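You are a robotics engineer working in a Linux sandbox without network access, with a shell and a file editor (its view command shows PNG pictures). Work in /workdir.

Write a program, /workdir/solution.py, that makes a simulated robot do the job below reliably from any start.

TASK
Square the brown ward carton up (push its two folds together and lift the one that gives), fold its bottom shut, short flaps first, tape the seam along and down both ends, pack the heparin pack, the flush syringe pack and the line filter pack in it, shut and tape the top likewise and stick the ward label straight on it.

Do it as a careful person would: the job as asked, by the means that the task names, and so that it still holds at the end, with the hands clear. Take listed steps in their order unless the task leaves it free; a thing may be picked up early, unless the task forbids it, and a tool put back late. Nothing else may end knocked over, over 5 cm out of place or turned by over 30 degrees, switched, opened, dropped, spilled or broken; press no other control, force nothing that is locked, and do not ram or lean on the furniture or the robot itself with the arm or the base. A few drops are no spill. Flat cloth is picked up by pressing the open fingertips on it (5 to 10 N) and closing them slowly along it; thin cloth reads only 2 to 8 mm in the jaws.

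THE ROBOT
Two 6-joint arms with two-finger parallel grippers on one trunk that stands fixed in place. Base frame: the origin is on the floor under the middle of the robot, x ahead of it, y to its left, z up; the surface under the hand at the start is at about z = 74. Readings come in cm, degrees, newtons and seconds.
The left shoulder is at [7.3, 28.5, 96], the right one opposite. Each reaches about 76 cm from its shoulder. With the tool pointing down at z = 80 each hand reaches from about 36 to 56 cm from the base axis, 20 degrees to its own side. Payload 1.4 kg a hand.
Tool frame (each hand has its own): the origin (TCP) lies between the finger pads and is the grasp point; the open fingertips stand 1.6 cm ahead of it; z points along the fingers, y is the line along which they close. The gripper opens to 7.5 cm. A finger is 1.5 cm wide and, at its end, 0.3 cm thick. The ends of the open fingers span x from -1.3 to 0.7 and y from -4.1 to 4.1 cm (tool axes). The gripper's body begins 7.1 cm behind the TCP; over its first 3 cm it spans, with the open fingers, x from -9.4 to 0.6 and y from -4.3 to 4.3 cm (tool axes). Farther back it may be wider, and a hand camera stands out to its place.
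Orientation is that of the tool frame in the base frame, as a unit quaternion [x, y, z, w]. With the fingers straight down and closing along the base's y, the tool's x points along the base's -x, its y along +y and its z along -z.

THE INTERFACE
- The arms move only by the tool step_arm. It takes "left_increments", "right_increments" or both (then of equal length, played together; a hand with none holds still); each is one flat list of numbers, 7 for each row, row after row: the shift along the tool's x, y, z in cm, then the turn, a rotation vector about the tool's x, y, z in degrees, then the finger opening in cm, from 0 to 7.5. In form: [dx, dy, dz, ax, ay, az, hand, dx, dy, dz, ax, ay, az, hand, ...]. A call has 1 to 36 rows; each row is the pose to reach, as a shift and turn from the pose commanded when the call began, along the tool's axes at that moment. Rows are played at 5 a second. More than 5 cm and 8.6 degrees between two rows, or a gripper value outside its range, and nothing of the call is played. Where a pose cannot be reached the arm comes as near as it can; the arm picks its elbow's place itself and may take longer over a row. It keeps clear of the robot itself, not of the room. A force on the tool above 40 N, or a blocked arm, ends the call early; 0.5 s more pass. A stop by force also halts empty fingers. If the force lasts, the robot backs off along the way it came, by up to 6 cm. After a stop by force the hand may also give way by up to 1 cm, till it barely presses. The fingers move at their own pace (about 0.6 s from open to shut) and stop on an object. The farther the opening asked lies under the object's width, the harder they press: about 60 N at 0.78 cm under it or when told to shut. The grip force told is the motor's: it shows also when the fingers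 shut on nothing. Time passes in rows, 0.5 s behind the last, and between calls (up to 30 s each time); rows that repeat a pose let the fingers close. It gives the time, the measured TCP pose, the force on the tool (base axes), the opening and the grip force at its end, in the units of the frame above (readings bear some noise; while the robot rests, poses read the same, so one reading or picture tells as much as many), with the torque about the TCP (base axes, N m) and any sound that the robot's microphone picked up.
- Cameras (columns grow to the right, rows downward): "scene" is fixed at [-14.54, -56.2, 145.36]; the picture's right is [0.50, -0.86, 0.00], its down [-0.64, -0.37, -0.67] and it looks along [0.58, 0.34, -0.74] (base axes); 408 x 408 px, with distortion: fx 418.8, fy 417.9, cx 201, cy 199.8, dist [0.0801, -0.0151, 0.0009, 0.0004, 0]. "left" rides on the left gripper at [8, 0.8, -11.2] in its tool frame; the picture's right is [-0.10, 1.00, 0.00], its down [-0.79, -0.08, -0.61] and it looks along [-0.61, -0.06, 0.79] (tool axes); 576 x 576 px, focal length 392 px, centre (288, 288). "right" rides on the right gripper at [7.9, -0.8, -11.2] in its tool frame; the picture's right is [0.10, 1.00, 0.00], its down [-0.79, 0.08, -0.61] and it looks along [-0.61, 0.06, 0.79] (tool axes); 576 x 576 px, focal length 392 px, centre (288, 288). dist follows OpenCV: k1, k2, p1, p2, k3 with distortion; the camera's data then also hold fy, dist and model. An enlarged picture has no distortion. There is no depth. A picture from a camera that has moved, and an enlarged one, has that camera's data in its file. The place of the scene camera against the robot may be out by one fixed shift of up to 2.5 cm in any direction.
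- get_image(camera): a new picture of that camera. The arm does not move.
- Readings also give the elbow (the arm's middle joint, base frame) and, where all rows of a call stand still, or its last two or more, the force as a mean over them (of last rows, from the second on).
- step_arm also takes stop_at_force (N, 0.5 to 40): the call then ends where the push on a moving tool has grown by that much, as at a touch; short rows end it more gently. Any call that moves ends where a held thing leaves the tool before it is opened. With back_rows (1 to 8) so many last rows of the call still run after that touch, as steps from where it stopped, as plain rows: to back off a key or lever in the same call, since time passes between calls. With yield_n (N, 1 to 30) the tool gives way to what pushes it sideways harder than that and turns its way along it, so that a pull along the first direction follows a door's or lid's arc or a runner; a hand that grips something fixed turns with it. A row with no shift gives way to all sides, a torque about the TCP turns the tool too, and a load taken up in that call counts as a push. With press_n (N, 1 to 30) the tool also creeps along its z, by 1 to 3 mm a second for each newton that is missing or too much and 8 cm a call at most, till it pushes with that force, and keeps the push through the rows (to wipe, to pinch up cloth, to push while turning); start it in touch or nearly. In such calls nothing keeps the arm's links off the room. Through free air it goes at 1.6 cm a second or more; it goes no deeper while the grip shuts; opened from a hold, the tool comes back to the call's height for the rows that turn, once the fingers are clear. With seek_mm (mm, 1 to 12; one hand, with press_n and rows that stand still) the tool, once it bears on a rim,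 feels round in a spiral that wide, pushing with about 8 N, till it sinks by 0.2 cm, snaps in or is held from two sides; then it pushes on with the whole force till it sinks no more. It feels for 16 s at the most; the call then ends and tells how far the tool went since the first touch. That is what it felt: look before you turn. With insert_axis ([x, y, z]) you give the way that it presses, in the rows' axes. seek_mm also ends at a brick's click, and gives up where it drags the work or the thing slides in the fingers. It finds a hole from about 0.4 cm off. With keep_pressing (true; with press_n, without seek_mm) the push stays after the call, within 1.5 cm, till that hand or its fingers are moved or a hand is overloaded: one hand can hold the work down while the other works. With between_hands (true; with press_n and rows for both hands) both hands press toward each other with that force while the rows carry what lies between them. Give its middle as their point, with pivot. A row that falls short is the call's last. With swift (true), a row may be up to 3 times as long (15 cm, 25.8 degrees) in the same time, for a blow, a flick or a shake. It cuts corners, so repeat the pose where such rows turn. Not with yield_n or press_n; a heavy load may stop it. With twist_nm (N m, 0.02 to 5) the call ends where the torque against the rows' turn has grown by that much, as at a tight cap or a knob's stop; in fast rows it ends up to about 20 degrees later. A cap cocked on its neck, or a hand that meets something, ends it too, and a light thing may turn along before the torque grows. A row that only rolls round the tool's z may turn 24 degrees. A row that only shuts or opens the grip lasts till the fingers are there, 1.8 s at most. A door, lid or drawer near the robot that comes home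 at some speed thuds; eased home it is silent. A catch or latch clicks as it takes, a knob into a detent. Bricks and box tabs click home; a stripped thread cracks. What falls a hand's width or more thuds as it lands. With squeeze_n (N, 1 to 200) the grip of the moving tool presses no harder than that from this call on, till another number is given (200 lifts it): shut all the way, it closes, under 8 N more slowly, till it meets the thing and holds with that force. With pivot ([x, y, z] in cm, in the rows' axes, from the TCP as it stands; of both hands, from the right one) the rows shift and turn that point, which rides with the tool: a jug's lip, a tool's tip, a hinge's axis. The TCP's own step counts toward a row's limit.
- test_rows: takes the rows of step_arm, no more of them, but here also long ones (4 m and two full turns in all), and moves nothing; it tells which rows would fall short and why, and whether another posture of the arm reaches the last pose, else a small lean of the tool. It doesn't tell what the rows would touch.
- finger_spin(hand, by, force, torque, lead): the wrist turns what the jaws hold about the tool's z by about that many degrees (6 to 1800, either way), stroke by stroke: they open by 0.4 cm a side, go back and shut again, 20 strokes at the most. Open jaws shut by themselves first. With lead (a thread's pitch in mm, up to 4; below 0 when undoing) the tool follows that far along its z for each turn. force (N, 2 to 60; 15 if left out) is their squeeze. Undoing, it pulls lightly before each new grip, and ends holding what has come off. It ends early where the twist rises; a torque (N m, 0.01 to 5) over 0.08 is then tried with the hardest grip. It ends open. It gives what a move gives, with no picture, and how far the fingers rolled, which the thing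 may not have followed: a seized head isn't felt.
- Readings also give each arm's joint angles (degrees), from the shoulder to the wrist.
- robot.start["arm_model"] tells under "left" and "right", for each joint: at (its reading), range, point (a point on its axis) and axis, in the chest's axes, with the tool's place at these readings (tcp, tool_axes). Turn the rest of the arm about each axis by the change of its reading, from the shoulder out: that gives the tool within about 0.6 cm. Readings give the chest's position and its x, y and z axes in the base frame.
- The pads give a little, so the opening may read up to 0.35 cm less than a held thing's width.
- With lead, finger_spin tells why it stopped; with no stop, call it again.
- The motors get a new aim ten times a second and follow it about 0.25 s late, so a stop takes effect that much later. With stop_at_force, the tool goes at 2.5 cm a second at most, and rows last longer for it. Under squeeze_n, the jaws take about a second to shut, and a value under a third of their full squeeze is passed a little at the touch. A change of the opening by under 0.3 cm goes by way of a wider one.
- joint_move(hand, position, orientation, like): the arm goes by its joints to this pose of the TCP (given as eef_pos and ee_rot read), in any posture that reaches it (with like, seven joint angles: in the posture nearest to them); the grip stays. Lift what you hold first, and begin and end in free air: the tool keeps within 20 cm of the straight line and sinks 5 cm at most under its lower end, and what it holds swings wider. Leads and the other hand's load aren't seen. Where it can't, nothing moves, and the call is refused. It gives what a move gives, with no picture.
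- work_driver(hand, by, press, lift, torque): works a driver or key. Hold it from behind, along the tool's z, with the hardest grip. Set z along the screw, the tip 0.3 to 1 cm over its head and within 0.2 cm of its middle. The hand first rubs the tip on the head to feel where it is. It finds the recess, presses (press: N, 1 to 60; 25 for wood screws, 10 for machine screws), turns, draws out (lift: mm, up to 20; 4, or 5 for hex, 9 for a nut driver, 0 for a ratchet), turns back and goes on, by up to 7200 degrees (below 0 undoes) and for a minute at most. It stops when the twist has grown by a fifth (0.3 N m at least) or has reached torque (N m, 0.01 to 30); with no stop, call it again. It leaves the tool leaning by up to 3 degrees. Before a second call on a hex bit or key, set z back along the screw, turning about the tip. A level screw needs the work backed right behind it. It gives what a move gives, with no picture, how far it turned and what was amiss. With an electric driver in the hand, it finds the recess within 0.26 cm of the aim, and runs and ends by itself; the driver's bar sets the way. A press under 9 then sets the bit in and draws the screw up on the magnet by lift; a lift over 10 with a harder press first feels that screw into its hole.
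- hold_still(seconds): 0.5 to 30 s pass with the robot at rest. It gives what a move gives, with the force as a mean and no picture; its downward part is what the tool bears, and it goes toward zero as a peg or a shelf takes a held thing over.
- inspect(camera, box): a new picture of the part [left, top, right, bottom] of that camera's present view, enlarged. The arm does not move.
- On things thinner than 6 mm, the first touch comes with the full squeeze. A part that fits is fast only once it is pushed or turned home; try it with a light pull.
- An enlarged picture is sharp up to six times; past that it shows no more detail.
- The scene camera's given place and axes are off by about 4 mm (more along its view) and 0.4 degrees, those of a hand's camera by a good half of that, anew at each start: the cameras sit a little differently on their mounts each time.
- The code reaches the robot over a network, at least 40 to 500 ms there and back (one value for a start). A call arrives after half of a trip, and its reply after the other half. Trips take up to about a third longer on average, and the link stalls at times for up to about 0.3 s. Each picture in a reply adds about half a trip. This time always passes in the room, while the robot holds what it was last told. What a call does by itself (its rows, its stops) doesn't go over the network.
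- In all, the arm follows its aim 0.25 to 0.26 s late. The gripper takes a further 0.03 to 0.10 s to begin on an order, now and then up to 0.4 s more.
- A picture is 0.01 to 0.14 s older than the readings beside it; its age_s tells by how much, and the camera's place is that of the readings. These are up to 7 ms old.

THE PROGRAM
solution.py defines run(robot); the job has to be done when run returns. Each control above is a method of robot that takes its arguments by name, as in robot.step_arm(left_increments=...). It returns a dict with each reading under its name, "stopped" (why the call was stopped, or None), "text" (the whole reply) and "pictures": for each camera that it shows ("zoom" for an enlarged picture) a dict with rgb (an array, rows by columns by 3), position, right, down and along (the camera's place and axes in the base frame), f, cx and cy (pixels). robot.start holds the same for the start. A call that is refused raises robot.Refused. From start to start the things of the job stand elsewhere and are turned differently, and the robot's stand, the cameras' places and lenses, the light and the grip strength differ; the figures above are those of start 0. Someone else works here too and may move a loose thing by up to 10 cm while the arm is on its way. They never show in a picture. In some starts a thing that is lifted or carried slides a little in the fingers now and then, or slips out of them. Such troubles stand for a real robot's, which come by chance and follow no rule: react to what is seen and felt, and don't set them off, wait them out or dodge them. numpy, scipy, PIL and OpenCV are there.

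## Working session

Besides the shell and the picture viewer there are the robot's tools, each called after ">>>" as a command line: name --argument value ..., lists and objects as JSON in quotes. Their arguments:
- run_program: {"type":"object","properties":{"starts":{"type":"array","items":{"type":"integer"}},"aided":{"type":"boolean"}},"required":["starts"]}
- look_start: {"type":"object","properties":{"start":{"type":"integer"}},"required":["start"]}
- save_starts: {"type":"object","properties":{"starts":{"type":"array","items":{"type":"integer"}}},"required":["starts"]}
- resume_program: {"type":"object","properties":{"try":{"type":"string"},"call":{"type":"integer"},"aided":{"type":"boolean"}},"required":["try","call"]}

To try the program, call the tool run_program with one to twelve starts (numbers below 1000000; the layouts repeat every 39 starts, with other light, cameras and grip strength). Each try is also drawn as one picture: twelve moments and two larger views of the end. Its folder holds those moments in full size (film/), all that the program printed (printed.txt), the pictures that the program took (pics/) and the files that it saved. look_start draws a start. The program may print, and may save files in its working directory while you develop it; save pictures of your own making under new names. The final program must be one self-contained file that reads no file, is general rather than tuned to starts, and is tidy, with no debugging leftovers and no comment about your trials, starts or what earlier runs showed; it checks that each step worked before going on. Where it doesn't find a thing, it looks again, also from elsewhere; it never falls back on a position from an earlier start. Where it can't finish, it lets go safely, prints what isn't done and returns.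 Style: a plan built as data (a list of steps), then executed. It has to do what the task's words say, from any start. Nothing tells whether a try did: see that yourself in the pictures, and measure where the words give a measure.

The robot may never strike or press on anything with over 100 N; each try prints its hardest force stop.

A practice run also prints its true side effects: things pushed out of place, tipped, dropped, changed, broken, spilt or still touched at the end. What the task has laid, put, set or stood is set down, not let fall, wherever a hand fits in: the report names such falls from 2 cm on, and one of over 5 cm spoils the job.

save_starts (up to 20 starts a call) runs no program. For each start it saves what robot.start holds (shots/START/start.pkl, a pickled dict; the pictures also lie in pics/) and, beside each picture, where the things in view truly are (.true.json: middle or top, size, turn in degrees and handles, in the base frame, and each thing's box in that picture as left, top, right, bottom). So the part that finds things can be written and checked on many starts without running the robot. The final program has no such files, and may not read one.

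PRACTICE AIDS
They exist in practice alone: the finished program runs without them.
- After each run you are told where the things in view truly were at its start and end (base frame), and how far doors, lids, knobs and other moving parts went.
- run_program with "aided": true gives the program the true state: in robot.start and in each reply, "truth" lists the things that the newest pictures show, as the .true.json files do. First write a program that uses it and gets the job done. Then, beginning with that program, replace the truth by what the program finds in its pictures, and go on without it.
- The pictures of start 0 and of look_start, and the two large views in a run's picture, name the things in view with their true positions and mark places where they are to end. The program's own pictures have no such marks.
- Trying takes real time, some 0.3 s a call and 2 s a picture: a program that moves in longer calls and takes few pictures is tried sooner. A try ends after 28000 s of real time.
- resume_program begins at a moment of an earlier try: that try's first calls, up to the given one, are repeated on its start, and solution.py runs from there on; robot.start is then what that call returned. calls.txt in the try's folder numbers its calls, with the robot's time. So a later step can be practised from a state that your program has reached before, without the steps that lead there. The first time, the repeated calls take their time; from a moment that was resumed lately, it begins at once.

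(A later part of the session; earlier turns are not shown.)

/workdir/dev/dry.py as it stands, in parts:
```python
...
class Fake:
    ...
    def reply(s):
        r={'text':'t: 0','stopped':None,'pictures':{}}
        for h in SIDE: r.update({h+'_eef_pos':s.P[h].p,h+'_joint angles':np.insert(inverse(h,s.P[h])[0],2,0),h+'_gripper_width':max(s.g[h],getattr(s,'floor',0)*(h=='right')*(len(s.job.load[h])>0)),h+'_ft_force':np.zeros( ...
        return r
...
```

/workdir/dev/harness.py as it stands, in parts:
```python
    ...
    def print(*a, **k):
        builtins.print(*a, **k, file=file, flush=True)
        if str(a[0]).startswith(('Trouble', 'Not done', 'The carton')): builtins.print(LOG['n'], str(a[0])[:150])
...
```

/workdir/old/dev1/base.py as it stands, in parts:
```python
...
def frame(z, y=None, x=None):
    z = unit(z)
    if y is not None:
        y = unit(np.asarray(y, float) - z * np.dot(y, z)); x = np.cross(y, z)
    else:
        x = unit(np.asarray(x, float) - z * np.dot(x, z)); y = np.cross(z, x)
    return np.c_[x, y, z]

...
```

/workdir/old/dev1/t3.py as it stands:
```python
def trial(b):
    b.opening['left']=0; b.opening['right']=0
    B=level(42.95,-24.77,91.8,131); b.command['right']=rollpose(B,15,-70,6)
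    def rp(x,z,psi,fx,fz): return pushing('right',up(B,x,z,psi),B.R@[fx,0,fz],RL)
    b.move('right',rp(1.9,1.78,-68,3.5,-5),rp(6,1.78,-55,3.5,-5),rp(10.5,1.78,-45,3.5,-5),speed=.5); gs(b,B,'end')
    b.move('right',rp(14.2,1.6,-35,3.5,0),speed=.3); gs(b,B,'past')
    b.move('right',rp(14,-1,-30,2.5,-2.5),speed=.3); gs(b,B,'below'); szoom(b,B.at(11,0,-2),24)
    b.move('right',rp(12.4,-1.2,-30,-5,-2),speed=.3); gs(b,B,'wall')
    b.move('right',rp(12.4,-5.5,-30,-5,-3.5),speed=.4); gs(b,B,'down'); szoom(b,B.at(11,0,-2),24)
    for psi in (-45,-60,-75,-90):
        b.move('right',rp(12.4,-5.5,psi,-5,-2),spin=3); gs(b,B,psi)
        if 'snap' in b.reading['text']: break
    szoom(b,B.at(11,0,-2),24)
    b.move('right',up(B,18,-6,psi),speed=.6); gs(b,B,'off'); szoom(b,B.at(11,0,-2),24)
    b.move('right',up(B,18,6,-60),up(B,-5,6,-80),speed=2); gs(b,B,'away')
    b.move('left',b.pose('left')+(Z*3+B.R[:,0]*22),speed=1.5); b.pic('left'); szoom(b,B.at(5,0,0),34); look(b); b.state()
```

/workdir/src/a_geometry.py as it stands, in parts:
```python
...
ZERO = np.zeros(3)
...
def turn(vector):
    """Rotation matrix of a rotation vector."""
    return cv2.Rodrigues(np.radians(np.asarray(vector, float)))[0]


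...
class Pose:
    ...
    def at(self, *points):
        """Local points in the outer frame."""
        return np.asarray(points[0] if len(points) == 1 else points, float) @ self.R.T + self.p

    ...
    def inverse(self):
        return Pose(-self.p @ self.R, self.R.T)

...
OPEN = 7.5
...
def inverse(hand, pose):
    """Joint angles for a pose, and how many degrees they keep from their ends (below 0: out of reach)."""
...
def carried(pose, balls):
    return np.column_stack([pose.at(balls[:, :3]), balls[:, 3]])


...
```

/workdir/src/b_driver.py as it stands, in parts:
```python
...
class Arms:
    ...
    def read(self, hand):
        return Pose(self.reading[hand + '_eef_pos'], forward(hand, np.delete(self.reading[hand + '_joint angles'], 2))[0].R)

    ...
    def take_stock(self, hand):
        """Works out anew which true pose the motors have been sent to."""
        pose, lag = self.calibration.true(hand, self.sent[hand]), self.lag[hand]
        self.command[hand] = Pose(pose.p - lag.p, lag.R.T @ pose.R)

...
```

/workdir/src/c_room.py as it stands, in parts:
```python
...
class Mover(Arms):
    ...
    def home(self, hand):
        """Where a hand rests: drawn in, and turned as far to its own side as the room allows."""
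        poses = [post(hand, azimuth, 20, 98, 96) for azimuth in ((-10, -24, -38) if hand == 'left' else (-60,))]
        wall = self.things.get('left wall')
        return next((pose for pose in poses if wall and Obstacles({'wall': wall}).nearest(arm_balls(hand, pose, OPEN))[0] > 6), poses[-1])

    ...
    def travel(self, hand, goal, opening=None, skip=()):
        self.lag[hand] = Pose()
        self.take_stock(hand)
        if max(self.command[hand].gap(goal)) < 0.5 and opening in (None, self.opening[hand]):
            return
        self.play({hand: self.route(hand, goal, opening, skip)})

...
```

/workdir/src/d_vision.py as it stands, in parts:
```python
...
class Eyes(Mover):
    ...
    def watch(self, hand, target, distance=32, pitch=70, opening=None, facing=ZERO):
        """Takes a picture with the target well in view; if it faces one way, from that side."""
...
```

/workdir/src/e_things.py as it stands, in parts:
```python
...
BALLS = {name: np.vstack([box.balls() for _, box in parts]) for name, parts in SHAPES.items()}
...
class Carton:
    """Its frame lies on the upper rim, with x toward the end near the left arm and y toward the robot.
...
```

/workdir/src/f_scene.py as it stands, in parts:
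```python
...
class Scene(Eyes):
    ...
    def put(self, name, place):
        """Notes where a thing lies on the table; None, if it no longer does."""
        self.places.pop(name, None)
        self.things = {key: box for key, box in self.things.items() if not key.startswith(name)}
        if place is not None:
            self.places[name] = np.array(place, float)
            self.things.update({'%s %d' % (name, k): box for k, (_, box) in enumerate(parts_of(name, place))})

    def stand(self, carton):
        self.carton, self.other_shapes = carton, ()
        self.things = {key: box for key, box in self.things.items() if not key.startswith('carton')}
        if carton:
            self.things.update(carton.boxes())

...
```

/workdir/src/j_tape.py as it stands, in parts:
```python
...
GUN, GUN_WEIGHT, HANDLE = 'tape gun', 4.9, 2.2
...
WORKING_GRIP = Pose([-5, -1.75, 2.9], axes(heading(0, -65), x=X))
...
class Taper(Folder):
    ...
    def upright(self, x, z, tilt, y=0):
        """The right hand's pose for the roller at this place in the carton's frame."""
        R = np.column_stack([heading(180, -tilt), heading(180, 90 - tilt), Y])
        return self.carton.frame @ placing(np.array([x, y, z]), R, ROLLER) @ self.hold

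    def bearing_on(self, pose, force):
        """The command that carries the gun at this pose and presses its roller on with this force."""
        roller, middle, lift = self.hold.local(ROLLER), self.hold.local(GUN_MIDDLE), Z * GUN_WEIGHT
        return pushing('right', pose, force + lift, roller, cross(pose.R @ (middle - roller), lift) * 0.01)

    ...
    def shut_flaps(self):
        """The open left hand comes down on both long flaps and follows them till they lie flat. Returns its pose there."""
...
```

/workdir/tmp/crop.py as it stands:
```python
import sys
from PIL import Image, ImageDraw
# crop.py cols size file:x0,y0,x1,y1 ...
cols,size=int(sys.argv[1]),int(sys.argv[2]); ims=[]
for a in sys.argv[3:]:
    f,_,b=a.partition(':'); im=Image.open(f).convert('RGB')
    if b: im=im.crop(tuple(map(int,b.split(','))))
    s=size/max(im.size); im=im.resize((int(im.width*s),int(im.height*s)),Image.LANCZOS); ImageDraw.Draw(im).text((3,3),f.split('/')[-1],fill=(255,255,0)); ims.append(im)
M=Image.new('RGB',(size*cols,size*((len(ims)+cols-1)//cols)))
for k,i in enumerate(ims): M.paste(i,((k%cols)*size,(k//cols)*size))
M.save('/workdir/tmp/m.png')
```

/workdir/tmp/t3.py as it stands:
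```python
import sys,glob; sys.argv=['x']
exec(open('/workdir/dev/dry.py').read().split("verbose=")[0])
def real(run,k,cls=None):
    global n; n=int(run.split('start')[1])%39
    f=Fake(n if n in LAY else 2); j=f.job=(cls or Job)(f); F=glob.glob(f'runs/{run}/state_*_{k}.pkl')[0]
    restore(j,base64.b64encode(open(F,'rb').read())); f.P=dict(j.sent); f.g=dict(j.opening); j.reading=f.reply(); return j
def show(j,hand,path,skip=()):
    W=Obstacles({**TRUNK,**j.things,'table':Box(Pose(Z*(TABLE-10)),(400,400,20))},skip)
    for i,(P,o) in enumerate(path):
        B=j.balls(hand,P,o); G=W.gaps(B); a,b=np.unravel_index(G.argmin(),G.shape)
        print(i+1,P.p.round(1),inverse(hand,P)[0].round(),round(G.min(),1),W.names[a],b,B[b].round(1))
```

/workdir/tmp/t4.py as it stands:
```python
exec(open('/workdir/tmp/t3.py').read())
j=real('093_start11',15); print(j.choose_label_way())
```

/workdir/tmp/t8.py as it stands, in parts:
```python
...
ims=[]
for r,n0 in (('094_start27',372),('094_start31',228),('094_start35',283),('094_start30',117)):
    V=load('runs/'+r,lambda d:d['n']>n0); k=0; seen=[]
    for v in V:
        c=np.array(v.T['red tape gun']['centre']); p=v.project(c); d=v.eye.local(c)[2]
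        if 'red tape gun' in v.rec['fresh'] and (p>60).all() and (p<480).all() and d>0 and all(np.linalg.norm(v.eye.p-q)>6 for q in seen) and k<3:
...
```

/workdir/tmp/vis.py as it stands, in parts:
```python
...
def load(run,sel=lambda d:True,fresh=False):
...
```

```bash
cd /workdir && cat > tmp/t20.py <<'E'
exec(open('/workdir/tmp/t3.py').read())
j=real('094_start35',5)
j.stand(Carton([39.4,-22.35,125.3,-1.5,85.7,42.2,84.7,43.3],j.carton.height))
print(j.carton.values, j.places['tape gun'],j.site)
j.put(GUN,None); j.held=GUN; j.held_width=2.2; j.robot.floor=2.2
j.hold=Pose(WORKING_GRIP.p+[-0.27,0,1.6],turn([0,-4.58,0])@WORKING_GRIP.R); j.load['right']=carried(WORKING_GRIP.inverse(),BALLS[GUN])
import json
def cam(n,h):
    return json.load(open(f'runs/094_start35/pics/{n}_{h}.json'))
print({k:v for k,v in cam(287,'left').items() if k!='rgb'})
def setp(h,P):
    j.robot.P[h]=P; j.sent[h]=P; j.lag[h]=Pose(); j.reading=j.robot.reply(); j.take_stock(h)
setp('right',j.bearing_on(j.upright(-4, 9.5, 65), ZERO)); setp('left',j.home('left'))
j.look=lambda *a,**k:[]
j.watch('left', j.carton.frame.at(0, 0, 7), 42, 35, OPEN)
orig=j.play
def play(paths,**o):
    for h,p in paths.items():
        print('PLAY',h,len(p),p[0][0].p.round(1),p[-1][0].p.round(1), 'load',len(j.load[h]))
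        show(j,h,p)
    return orig(paths,**o)
j.play=play
j.travel('right', j.bearing_on(j.upright(-16, -3, 90), ZERO))
j.shut_flaps()
E
OMP_NUM_THREADS=1 python3 tmp/t20.py 2>&1 | cut -c1-200 | tail -70; grep -n "shut \[" runs/09[234]_start*/log.txt | cut -c1-150 | head -50
```

```text
[ 39.4  -22.35 125.3   -1.5   85.7   42.2   84.7   43.3 ] [  3.06 -57.   -27.58] [ 39.5 -22.5 124. ]
{'position': [18.94, 11.71, 110.29], 'right': [0.8574, 0.5031, 0.1087], 'down': [-0.1524, 0.0462, 0.9872], 'along': [0.4916, -0.863, 0.1162], 'f': 391.8, 'cx': 288.0, 'cy': 288.0, 'age_s': 0.082}
PLAY right 18 [ 36. -24. 123.] [ 49.9 -38.9 109.4] load 70
1 [ 36. -24. 123.] [ 10. -26.  91.  48.  79. -32.] 5.3 carton inner flap 53 [ 40.1 -27.5 104.3   1.2]
2 [ 33.4 -24.9 124. ] [  8. -29.  88.  54.  78. -32.] 5.1 right base 41 [  0.9 -30.7 108.6   4.5]
3 [ 36.  -22.9 126.3] [  8. -25.  85.  48.  73. -32.] 5.6 right base 41 [  1.9 -30.6 109.1   4.5]
4 [ 38.3 -20.9 128.6] [  9. -21.  82.  42.  69. -31.] 6.1 right base 41 [  2.9 -30.5 109.6   4.5]
5 [ 40.5 -19.  130.7] [ 10. -17.  79.  37.  64. -31.] 6.4 right base 41 [  3.9 -30.4 109.9   4.5]
6 [ 42.4 -17.  132.7] [ 10. -12.  76.  31.  60. -31.] 6.7 right base 41 [  4.9 -30.2 110.2   4.5]
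7 [ 44.1 -15.1 134.5] [ 11.  -8.  72.  25.  55. -30.] 6.9 right base 41 [  6.  -30.  110.4   4.5]
8 [ 45.5 -13.3 136. ] [ 11.  -4.  69.  20.  51. -30.] 7.0 right base 41 [  7.  -29.8 110.5   4.5]
9 [ 47.5 -15.5 133.1] [  7.  -2.  71.  22.  50. -31.] 7.0 right base 41 [  7.4 -29.8 110.5   4.5]
10 [ 49.1 -17.9 130.3] [  4.  -1.  72.  24.  48. -32.] 7.0 right base 41 [  7.8 -29.9 110.5   4.5]
11 [ 50.4 -20.5 127.4] [ -0.   1.  73.  27.  47. -34.] 7.0 right base 41 [  8.2 -30.  110.5   4.5]
12 [ 51.4 -23.2 124.6] [ -4.   2.  75.  29.  46. -35.] 7.0 right base 41 [  8.5 -30.2 110.5   4.5]
13 [ 51.9 -25.9 121.9] [ -7.   4.  76.  31.  45. -36.] 7.0 right base 41 [  8.9 -30.4 110.5   4.5]
14 [ 52.2 -28.6 119.2] [-11.   5.  77.  33.  43. -37.] 5.5 carton outer flap 54 [ 54.5 -29.8  99.9   1.2]
15 [ 52.  -31.3 116.6] [-15.   7.  79.  36.  42. -38.] 4.1 carton outer flap 54 [ 52.9 -32.3  97.2   1.2]
16 [ 51.6 -34.  114.1] [-18.   8.  80.  38.  41. -40.] 4.4 carton outer flap 53 [ 53.2 -32.7  94.7   1.2]
17 [ 50.9 -36.5 111.7] [-22.  10.  82.  40.  40. -41.] 4.4 leaflet 84 [ 54.5 -42.5 101.7   1.5]
18 [ 49.9 -38.9 109.4] [-26.  11.  83.  43.  39. -42.] 3.2 leaflet 84 [ 52.6 -44.7  99.    1.5]
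PLAY left 6 [ 26.7  -2.6 111.1] [ 34.6 -15.5 100.3] load 0
1 [ 26.7  -2.6 111.1] [ 58. -13. 103.  32.  90.   0.] 6.7 left base 41 [  5.4  31.  110.2   4.5]
2 [ 28.5  -5.3 110. ] [58. -4. 97. 33. 91.  1.] 7.0 left base 41 [  6.5  29.2 110.5   4.5]
3 [ 30.1  -8.1 108.3] [58.  4. 90. 33. 91.  1.] 7.0 left base 41 [  7.6  27.5 110.5   4.5]
4 [ 31.7 -10.7 106.2] [58. 12. 84. 34. 92.  2.] 6.7 left base 41 [  8.7  25.7 110.2   4.5]
5 [ 33.2 -13.2 103.5] [58. 21. 78. 34. 92.  2.] 4.9 carton inner flap 1 [ 30.7 -16.5 102.8   0.2]
6 [ 34.6 -15.5 100.3] [59. 29. 72. 34. 93.  3.] 1.9 carton inner flap 1 [ 32.1 -18.8  99.5   0.2]
PLAY left 18 [ 34.6 -15.5  98.3] [ 31.6 -10.8  88.8] load 0
1 [ 34.6 -15.5  98.3] [59. 29. 77. 30. 93.  3.] 0.5 carton inner flap 1 [ 32.1 -18.8  97.5   0.2]
2 [ 34.6 -15.5  98.1] [59. 29. 77. 29. 93.  3.] 0.4 carton inner flap 1 [ 32.1 -18.8  97.3   0.2]
3 [ 34.6 -15.5  97.9] [59. 29. 77. 29. 93.  3.] 0.3 carton inner flap 1 [ 32.1 -18.8  97.2   0.2]
4 [ 34.4 -15.2  97.3] [59. 29. 78. 29. 93.  3.] -0.2 carton inner flap 1 [ 31.9 -18.4  96.4   0.2]
5 [ 34.  -14.7  96.4] [59. 29. 79. 30. 93.  3.] -0.4 carton inner flap 3 [ 30.6 -16.9  96.3   0.4]
6 [ 33.7 -14.2  95.6] [59. 29. 79. 31. 93.  3.] -0.4 carton inner flap 5 [ 31.  -17.2  96.3   0.4]
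7 [ 33.4 -13.7  94.8] [59. 30. 80. 32. 93.  3.] -0.2 carton outer flap 4 [ 37.  -12.3  95.5   0.4]
8 [ 33.  -13.2  93.9] [59. 30. 81. 33. 92.  3.] -0.3 carton inner flap 9 [ 30.7 -16.4  97.1   0.6]
9 [ 32.7 -12.6  93.1] [59. 30. 82. 33. 92.  3.] -0.7 carton outer flap 8 [ 36.4 -11.8  96.3   0.6]
10 [ 32.3 -12.1  92.3] [59. 30. 82. 34. 92.  3.] -0.2 carton inner flap 11 [ 31.2 -16.1  97.8   0.5]
11 [ 32.  -11.5  91.5] [59. 31. 83. 35. 92.  3.] -0.6 carton outer flap 10 [ 36.  -12.1  96.9   0.5]
12 [ 31.6 -10.9  90.7] [59. 31. 84. 36. 92.  3.] 0.1 carton outer flap 10 [ 35.6 -11.7  96.    0.5]
13 [ 31.6 -10.9  90.3] [59. 31. 85. 35. 92.  3.] 0.4 carton outer flap 10 [ 35.5 -11.8  95.7   0.5]
14 [ 31.6 -10.9  89.9] [59. 31. 85. 34. 92.  3.] 0.7 carton outer flap 10 [ 35.4 -11.9  95.3   0.5]
15 [ 31.6 -10.9  89.6] [59. 31. 86. 33. 92.  3.] 0.6 carton near flap 9 [ 30.4 -13.8  92.6   0.6]
16 [ 31.6 -10.9  89.2] [59. 31. 87. 32. 92.  3.] 0.3 carton inner flap 17 [ 32.1 -16.2  98.7   0.6]
17 [ 31.6 -10.8  88.8] [59. 32. 87. 32. 92.  3.] -0.0 carton inner flap 17 [ 32.1 -16.2  98.3   0.6]
18 [ 31.6 -10.8  88.8] [59. 32. 87. 32. 92.  3.] -0.0 carton inner flap 17 [ 32.1 -16.2  98.3   0.6]
runs/092_start0/log.txt:51:#226 shut [ 8.19 -0.06 -0.24] r[44.3, -33.4, 86.9] [31.6, -28.2, 86.9] -56.0 90 bbf=90 fbf=90 ftf=1 lbf=90 rbf=90 rtf=1 rw=
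runs/092_start0/log.txt:68:#288 shut [ 8.58  0.08 -0.23] r[43.9, -32.3, 86.9] b[44.9, -18.9, 86.9] [31.5, -26.4, 86.9] -59.0 90 bbf=90 fbf=90 rbf=91 r
runs/092_start1/log.txt:52:#225 shut [ 7.66 -0.16  0.16] r[48.7, -31.8, 86.9] [35.6, -27.5, 86.9] -52.0 90 bbf=90 fbf=90 ftf=1 lbf=90 rbf=92 rtf=1 rw=
runs/092_start1/log.txt:134:#593 shut [ 8.37  0.04 -0.08] r[47.6, -32.0, 79.5] b[35.0, -27.1, 79.5] btf=90 ftf=90 ltf=90 rtf=90 rw=90
runs/092_start10/log.txt:60:#260 shut [ 8.04  0.39 -0.2 ] l[35.5, -15.5, 86.9] b[48.2, -20.8, 86.9] [35.2, -28.9, 86.9] -56.0 90 bbf=90 btf=1 fbf=90 l
runs/092_start10/log.txt:145:#667 shut [ 8.12  0.2  -0.3 ] l[34.9, -14.8, 79.5] r[47.0, -33.5, 79.5] b[34.6, -28.4, 79.5] [47.4, -19.9, 79.5] -57.0 90
runs/092_start2/log.txt:53:#233 shut [ 8.12 -0.09 -0.44] l[35.5, -14.3, 86.9] r[48.2, -32.8, 86.9] b[48.3, -19.4, 86.9] [35.4, -27.7, 86.9] -55.0 90 b
runs/092_start2/log.txt:137:#585 shut [ 8.69  0.23 -0.62] l[35.9, -14.2, 79.5] r[47.8, -33.1, 79.5] b[35.4, -27.8, 79.5] [48.4, -19.6, 79.5] -58.0 90 
runs/092_start22/log.txt:51:#213 shut [ 8.19  0.   -0.31] l[36.1, -15.6, 86.9] r[49.2, -33.7, 86.9] [36.2, -28.9, 86.9] -54.0 90 bbf=90 fbf=90 ftf=1 l
runs/092_start22/log.txt:134:#582 shut [ 8.56  0.01 -0.5 ] l[36.4, -15.0, 79.5] r[48.7, -33.7, 79.5] b[36.2, -28.7, 79.5] btf=90 ftf=90 ltf=90 lw=89 r
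runs/092_start3/log.txt:59:#261 shut [ 7.95 -0.17 -0.25] r[48.1, -32.3, 86.9] [35.1, -27.6, 86.9] -53.0 90 bbf=90 fbf=90 lbf=90 rbf=90 rw=87
runs/092_start4/log.txt:58:#271 shut [ 8.24  0.21 -0.24] l[32.4, -8.8, 86.9] r[44.8, -27.4, 86.9] b[45.0, -13.9, 86.9] [32.1, -22.3, 86.9] -56.0 90 bb
runs/092_start4/log.txt:76:#320 shut [ 8.26  0.06 -0.24] l[33.2, -9.9, 86.9] r[45.7, -28.5, 86.9] b[45.9, -15.1, 86.9] [33.0, -23.4, 86.9] -56.0 90 bb
runs/092_start5/log.txt:51:#226 shut [ 8.21 -0.11 -0.33] l[34.5, -14.3, 86.9] r[47.3, -32.6, 86.9] b[47.3, -19.3, 86.9] [34.4, -27.6, 86.9] -55.0 90 b
runs/092_start6/log.txt:53:#236 shut [ 7.93  0.07 -0.31] r[48.6, -31.9, 86.9] [35.7, -27.1, 86.9] -55.0 90 bbf=90 fbf=90 lbf=90 rbf=90 rtf=1 rw=89
runs/092_start6/log.txt:72:#299 shut [ 8.89  0.42 -0.37] r[48.9, -32.3, 86.9] b[49.0, -18.9, 86.9] [36.2, -27.3, 86.9] -56.0 90 bbf=90 fbf=90 lbf=91 r
runs/092_start7/log.txt:55:#265 shut [ 8.09  0.08 -0.23] l[34.4, -15.3, 86.9] r[46.6, -34.0, 86.9] [34.0, -28.8, 86.9] -57.0 90 bbf=90 fbf=90 lbf=91 l
runs/092_start7/log.txt:136:#620 shut [ 8.42 -0.07 -0.45] l[34.5, -14.6, 79.5] r[46.8, -33.2, 79.5] b[34.3, -28.2, 79.5] btf=90 ftf=90 ltf=90 lw=89 rt
runs/092_start9/log.txt:49:#220 shut [ 8.08 -0.14 -0.16] r[47.7, -32.0, 86.9] [34.7, -27.5, 86.9] -53.0 90 bbf=90 fbf=90 lbf=90 rbf=90 rtf=1 rw=89
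runs/092_start9/log.txt:130:#588 shut [ 8.39  0.01 -0.37] r[48.3, -31.8, 79.5] b[35.5, -27.3, 79.5] btf=90 ftf=90 ltf=90 rtf=90 rw=90
runs/093_start11/log.txt:51:#241 shut [ 8.83  0.16 -0.1 ] l[34.2, -13.6, 86.9] r[45.2, -33.1, 86.9] b[46.5, -19.8, 86.9] [32.9, -26.9, 86.9] -60.0 90 
runs/093_start11/log.txt:142:#657 shut [ 9.09  0.18 -0.17] l[34.1, -13.4, 79.5] r[46.6, -32.0, 79.5] b[34.0, -27.0, 79.5] [46.7, -18.4, 79.5] -56.0 90
runs/093_start12/log.txt:62:#277 shut [ 8.58 -0.13 -0.11] l[33.3, -12.7, 86.9] r[46.3, -30.9, 86.9] b[45.9, -17.2, 86.9] [33.6, -26.4, 86.9] -54.0 90 
runs/093_start12/log.txt:81:#340 shut [ 8.77 -0.31 -0.21] l[34.1, -14.4, 86.9] r[47.5, -32.3, 86.9] b[46.8, -18.6, 86.9] [34.7, -28.1, 86.9] -53.0 90 
runs/093_start12/log.txt:180:#771 shut [ 8.57 -0.13 -0.11] l[33.6, -12.4, 79.5] r[47.4, -30.0, 79.5] b[34.4, -25.9, 79.5] [46.6, -16.4, 79.5] -52.0 90
runs/093_start13/log.txt:62:#284 shut [ 9.28  0.26 -0.3 ] l[32.6, -7.8, 86.9] r[42.9, -27.6, 86.9] [30.8, -21.0, 86.9] -62.0 90 bbf=90 fbf=90 ftf=1 lb
runs/093_start14/log.txt:57:#262 shut [ 8.56  0.14 -0.4 ] l[34.3, -14.8, 86.9] r[46.7, -33.4, 86.9] [33.9, -28.1, 86.9] -56.0 90 bbf=90 fbf=90 lbf=90 
runs/093_start14/log.txt:143:#653 shut [ 8.92  0.15 -0.56] l[34.9, -14.5, 79.5] r[46.7, -33.5, 79.5] b[34.2, -28.1, 79.5] [47.3, -19.9, 79.5] -58.0 90
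runs/093_start15/log.txt:50:#227 shut [ 8.4  -0.2   0.03] r[46.9, -32.7, 86.9] [33.9, -28.0, 86.9] -53.0 90 bbf=90 fbf=90 ftf=1 lbf=92 rbf=91 rtf=1 rw
runs/093_start15/log.txt:136:#616 shut [ 8.91  0.04 -0.17] l[34.1, -14.3, 79.5] r[46.7, -32.8, 79.5] b[34.1, -27.9, 79.5] btf=90 ftf=90 ltf=90 lw=90 r
runs/093_start16/log.txt:51:#230 shut [ 8.58  0.02 -0.4 ] r[46.3, -32.9, 86.9] [33.4, -27.8, 86.9] -55.0 90 bbf=90 fbf=90 ftf=1 lbf=90 rbf=90 rtf=1 rw
runs/093_start16/log.txt:138:#634 shut [ 9.    0.06 -0.64] r[45.6, -32.5, 79.5] b[33.1, -27.1, 79.5] btf=90 ftf=90 ltf=90 rtf=90 rw=90
runs/093_start17/log.txt:55:#257 shut [ 8.47  0.05 -0.01] r[45.4, -25.8, 86.9] b[45.4, -12.5, 86.9] [32.5, -20.9, 86.9] -55.0 90 bbf=90 fbf=90 ftf=1 l
runs/093_start18/log.txt:51:#219 shut [ 8.75 -0.01 -0.35] l[34.6, -14.6, 86.9] r[47.5, -32.9, 86.9] b[47.5, -19.6, 86.9] [34.6, -27.9, 86.9] -55.0 90 
runs/093_start19/log.txt:52:#239 shut [ 8.37 -0.23 -0.05] l[34.6, -13.9, 86.9] r[47.4, -32.2, 86.9] b[47.3, -18.8, 86.9] [34.6, -27.4, 86.9] -55.0 90 
runs/093_start19/log.txt:138:#623 shut [ 8.83  0.19 -0.23] l[34.7, -13.4, 79.5] r[47.0, -32.0, 79.5] b[34.4, -27.0, 79.5] [47.2, -18.4, 79.5] -57.0 90
runs/093_start20/log.txt:55:#235 shut [ 8.73  0.08 -0.52] r[47.6, -33.4, 86.9] [34.7, -28.4, 86.9] -55.0 90 bbf=90 fbf=90 ftf=1 lbf=90 rbf=90 rtf=1 rw
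runs/093_start20/log.txt:143:#629 shut [ 9.18 -0.03 -0.6 ] r[47.0, -33.6, 79.5] b[34.5, -28.3, 79.5] btf=90 ftf=90 ltf=90 rtf=90 rw=90
runs/094_start25/log.txt:60:#279 shut [ 8.35  0.04 -0.17] r[46.0, -33.3, 86.9] [33.1, -28.3, 86.9] -55.0 90 bbf=90 fbf=90 lbf=90 rbf=90 rtf=1 rw=88
runs/094_start25/log.txt:147:#662 shut [ 8.48  0.09 -0.33] r[46.2, -33.2, 79.5] b[33.6, -28.1, 79.5] btf=90 ftf=90 ltf=90 rtf=90 rw=89
runs/094_start26/log.txt:51:#227 shut [ 8.59 -0.04 -0.29] l[34.3, -15.5, 86.9] b[47.1, -20.6, 86.9] [34.1, -28.8, 86.9] -56.0 90 bbf=90 btf=1 fbf=90 f
runs/094_start26/log.txt:149:#658 shut [ 9.12  0.22 -0.33] l[34.5, -15.0, 79.5] r[46.6, -33.8, 79.5] b[34.1, -28.6, 79.5] [47.1, -20.3, 79.5] -57.0 90
runs/094_start28/log.txt:55:#238 shut [ 8.59  0.26 -0.19] l[32.5, -14.3, 86.9] r[43.2, -33.9, 86.9] b[44.7, -20.7, 86.9] [30.9, -27.5, 86.9] -61.0 90 
runs/094_start28/log.txt:144:#660 shut [ 9.02  0.12 -0.41] l[31.8, -13.6, 79.5] r[44.8, -31.8, 79.5] b[32.1, -27.2, 79.5] [44.6, -18.2, 79.5] -54.0 90
runs/094_start29/log.txt:56:#233 shut [ 8.39 -0.   -0.41] l[35.4, -14.5, 86.9] r[48.1, -33.0, 86.9] b[48.3, -19.7, 86.9] [35.3, -27.8, 86.9] -55.0 90 
runs/094_start29/log.txt:147:#653 shut [ 8.8  -0.09 -0.59] l[35.6, -14.5, 79.5] r[48.0, -33.1, 79.5] b[35.4, -28.1, 79.5] [48.2, -19.5, 79.5] -56.0 90
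runs/094_start32/log.txt:69:#328 shut [ 8.67  0.01 -0.48] l[34.6, -14.1, 86.9] b[47.5, -18.8, 86.9] [34.8, -27.6, 86.9] -54.0 90 bbf=90 btf=1 fbf=90 f
runs/094_start32/log.txt:161:#736 shut [ 9.06 -0.05 -0.65] l[35.1, -13.6, 79.5] r[47.5, -32.2, 79.5] b[34.9, -27.2, 79.5] [47.6, -18.6, 79.5] -56.0 90
runs/094_start33/log.txt:53:#229 shut [ 8.74  0.08 -0.06] l[33.2, -11.5, 86.9] r[46.0, -29.8, 86.9] [33.3, -25.0, 86.9] -55.0 90 bbf=90 fbf=90 lbf=93 
runs/094_start33/log.txt:140:#599 shut [ 8.87  0.17 -0.03] l[33.8, -10.9, 79.5] r[46.5, -29.3, 79.5] b[33.8, -24.4, 79.5] btf=90 ftf=90 ltf=91 lw=90 r
```

```bash
cd /workdir && cat dev/harness.py; grep -n "^ *! " runs/094_start35/log.txt | grep -v "head pan" | head; python3 tmp/crop.py 2 750 runs/094_start35/pics/287_left.png:130,0,430,300 runs/094_start35/pics/293_scene.png:170,90,340,260
```

```text
# ---- development harness
import pickle, base64, time, traceback
from copy import deepcopy
np.set_printoptions(precision=2, suppress=True, linewidth=190)
KNOWN = ['t:', 'chest', 'stops so far', 'stopped in'] + [h + k for h in SIDE for k in ('_eef', '_ee_rot', '_ft_', '_gripper_w', '_finger_f', '_joint a', '_elbow', '_mean f', ' joints allow')]
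LOG = dict(n=0, T={}, fresh=[], views=[], step='')
def note(r):
    if r.get('truth') is not None: LOG['fresh'] = []
    for t in r.get('truth') or []:
        k = t['name'].replace('brown ward carton ', ''); LOG['T'][k] = t; LOG['fresh'].append(k)
_call, _look = Arms.call, Eyes.look
def call(self, name, **kw):
    LOG['n'] += 1; r = _call(self, name, **kw); note(r); LOG['last'] = r
    if name == 'test_rows':
        if 'other arm' in r['text']: print('  ? refused', LOG['n'], [f.name for f in traceback.extract_stack()][-5:-2])
    elif name not in ('get_image', 'inspect'):
        extra = [l[:170] for l in r['text'].split('\n') if not any(l.startswith(p) for p in KNOWN)]
        if extra: print('  !', LOG['n'], extra)
        if 'other arm' in r['text']:
            A, L = (arm_balls(h, self.read(h), self.width(h)) for h in ('right', 'left')); G = cdist(A[:, :3], L[:, :3]) - A[:, None, 3] - L[None, :, 3]
            i, j = np.unravel_index(G.argmin(), G.shape); print('  ! gap', round(G.min(), 1), i, j, [r[h + '_joint angles'] for h in ('right', 'left')])
    return r
def look(self, *hands):
    out = []
    for h in hands:
        out += _look(self, h); p = LOG['last']['pictures'][h]; P = self.read(h); O = self.pose(OTHER[h])
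        LOG['views'].append(dict(n=LOG['n'], step=str(LOG['step']), job=(dict(self.places), self.carton and (self.carton.values, self.carton.height)), hand=h, pic={k: v for k, v in p.items() if k != 'rgb'}, read=(P.p, P.R), width=self.width(h), other=arm_balls(OTHER[h], O, self.width(OTHER[h])),
                                 cal=(self.calibration.offset.copy(), self.calibration.doubt.copy()), T=dict(LOG['T']), fresh=list(LOG['fresh']), tables=deepcopy(self.tables)))
    pickle.dump(LOG['views'], open('views.pkl', 'wb'))
    return out
Arms.call, Eyes.look = call, look
def truth(*tag):
    T = LOG['T']; c = T.get('brown ward carton', {}) if 'brown ward carton' in LOG['fresh'] else {}
    print(f"#{LOG['n']}", *tag, *([c['centre'], c['yaw'], c['tilt']] if c else []), ' '.join(f"{''.join(w[0] for w in k.split())}={t['now']:.0f}" for k, t in sorted(T.items()) if 'now' in t and k in LOG['fresh'] and k != 'back wall' and (abs(t['now']) > .5)))

def peek(job, *tag, cams=('scene',)):
    seen = []
    for c in cams: job.call('get_image', camera=c); seen += LOG['fresh']
    LOG['fresh'] = seen; T = LOG['T']
    truth(*tag, *[f"{k[0]}{T[k]['centre']}" for k in ('left wall', 'right wall', 'back wall') if k in seen])
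def check(job, *names):
    T = LOG['T']; out = []
    for n in names or job.places:
        try:
            if n == 'flat carton':
                a = np.array(T['left wall']['centre']); k = np.array(T['back wall']['centre']); p = np.array([*((a * 15 + k * 22) / 37)[:2], bearing(a - k)])
            else: t = T[{'tape gun': 'red tape gun'}.get(n, n)]; p = np.array([*t['centre'][:2], t['yaw']])
            d = job.places[n] - p; d[2] = wrap(d[2], 180); out.append(f'{n[:3]}{d.round(1)}')
        except KeyError: pass
    return ' '.join(out)
def carton_miss(v):
    T = LOG['T']; seen = set(k for d in LOG['views'][-2:] for k in d['fresh'])
    if not all(k in seen for k in ('left wall', 'right wall')): return ''
    a, b = np.array(T['left wall']['centre']), np.array(T['right wall']['centre'])
    return 'miss', np.r_[v[:2] - (a + b)[:2] / 2, wrap(v[2] - bearing(a - b), 180)].round(1), ' '.join(f"{''.join(w[0] for w in k.split())}={t['now']:.0f}" for k, t in sorted(T.items()) if 'now' in t and k in seen and k != 'back wall' and abs(t['now']) > 3)
def gun_miss(job, frame, v):
    T = LOG['T']
    if not all(k in LOG['fresh'] for k in ('red tape gun', 'left wall', 'right wall')): return ''
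    a, b = np.array(T['left wall']['centre']), np.array(T['right wall']['centre']); B = level(*(a + b)[:2] / 2, 0, bearing(a - b))
    return 'miss', (level(*v[:2], 0, v[2]).local(frame.at(0, 0, 2.9)) - B.local(T['red tape gun']['centre'])).round(1), T['red tape gun']['tilt']
def snapshot(job, name):
    state = {k: v for k, v in job.__dict__.items() if k not in ('robot', 'reading')}
    def plain(o):
        if isinstance(o, (Pose, Box, Desk, Carton, Calibration)): return ('@', type(o).__name__, plain(o.__dict__))
        if isinstance(o, dict): return {k: plain(v) for k, v in o.items()}
        if isinstance(o, (tuple, list)): return type(o)(plain(v) for v in o)
        return o
    pickle.dump((plain(state), LOG['T']), open(f"state_{LOG['n']:03d}_{name}.pkl", 'wb'))
def restore(job, blob):
    def rich(o):
        if isinstance(o, tuple) and len(o) == 3 and isinstance(o[0], str) and o[0] == '@':
            x = object.__new__(globals()[o[1]]); x.__dict__.update(rich(o[2])); return x
        if isinstance(o, dict): return {k: rich(v) for k, v in o.items()}
        if isinstance(o, (tuple, list)): return type(o)(rich(v) for v in o)
        return o
    state, LOG['T'] = pickle.loads(base64.b64decode(blob)); job.__dict__.update(rich(state))
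RESUME = None
LAST = 99
import builtins
def begin(job):
    global print
    file = open('log.txt', 'w')
    def print(*a, **k):
        builtins.print(*a, **k, file=file, flush=True)
        if str(a[0]).startswith(('Trouble', 'Not done', 'The carton')): builtins.print(LOG['n'], str(a[0])[:150])
    note(job.robot.start)
    if RESUME and job.robot.start.get('t', 0) > 5: restore(job, RESUME[2]); LOG['n'] = RESUME[0]; return RESUME[1]
    return 0
def where(e): print('TROUBLE', LOG['n'], type(e).__name__, [f'{f.name}:{f.lineno}' for f in traceback.extract_tb(e.__traceback__)][1:])
def ended(job, k, t): print(f"== {k} {PLAN[k][1]} #{LOG['n']} {time.time() - t:.0f}s cpu {time.process_time():.0f}", check(job) if k == 0 else ''); snapshot(job, k + 1)

def label_miss(job, hand):
    t = LOG['T'].get('ward label'); return t and (job.pose(hand).local(t['centre']).round(1), t['yaw'], t['tilt'])
def label_on(job):
    T = LOG['T']; t = T['ward label']; a, b = np.array(T['left wall']['centre']), np.array(T['right wall']['centre']); B = level(*(a + b)[:2] / 2, TABLE + ON_BOTTOM, bearing(a - b))
    return 'true', B.local(t['centre']).round(1), round(wrap(t['yaw'] - B.yaw)), t['tilt'], t.get('foot_top_z'), 'ward label' in LOG['fresh']
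```

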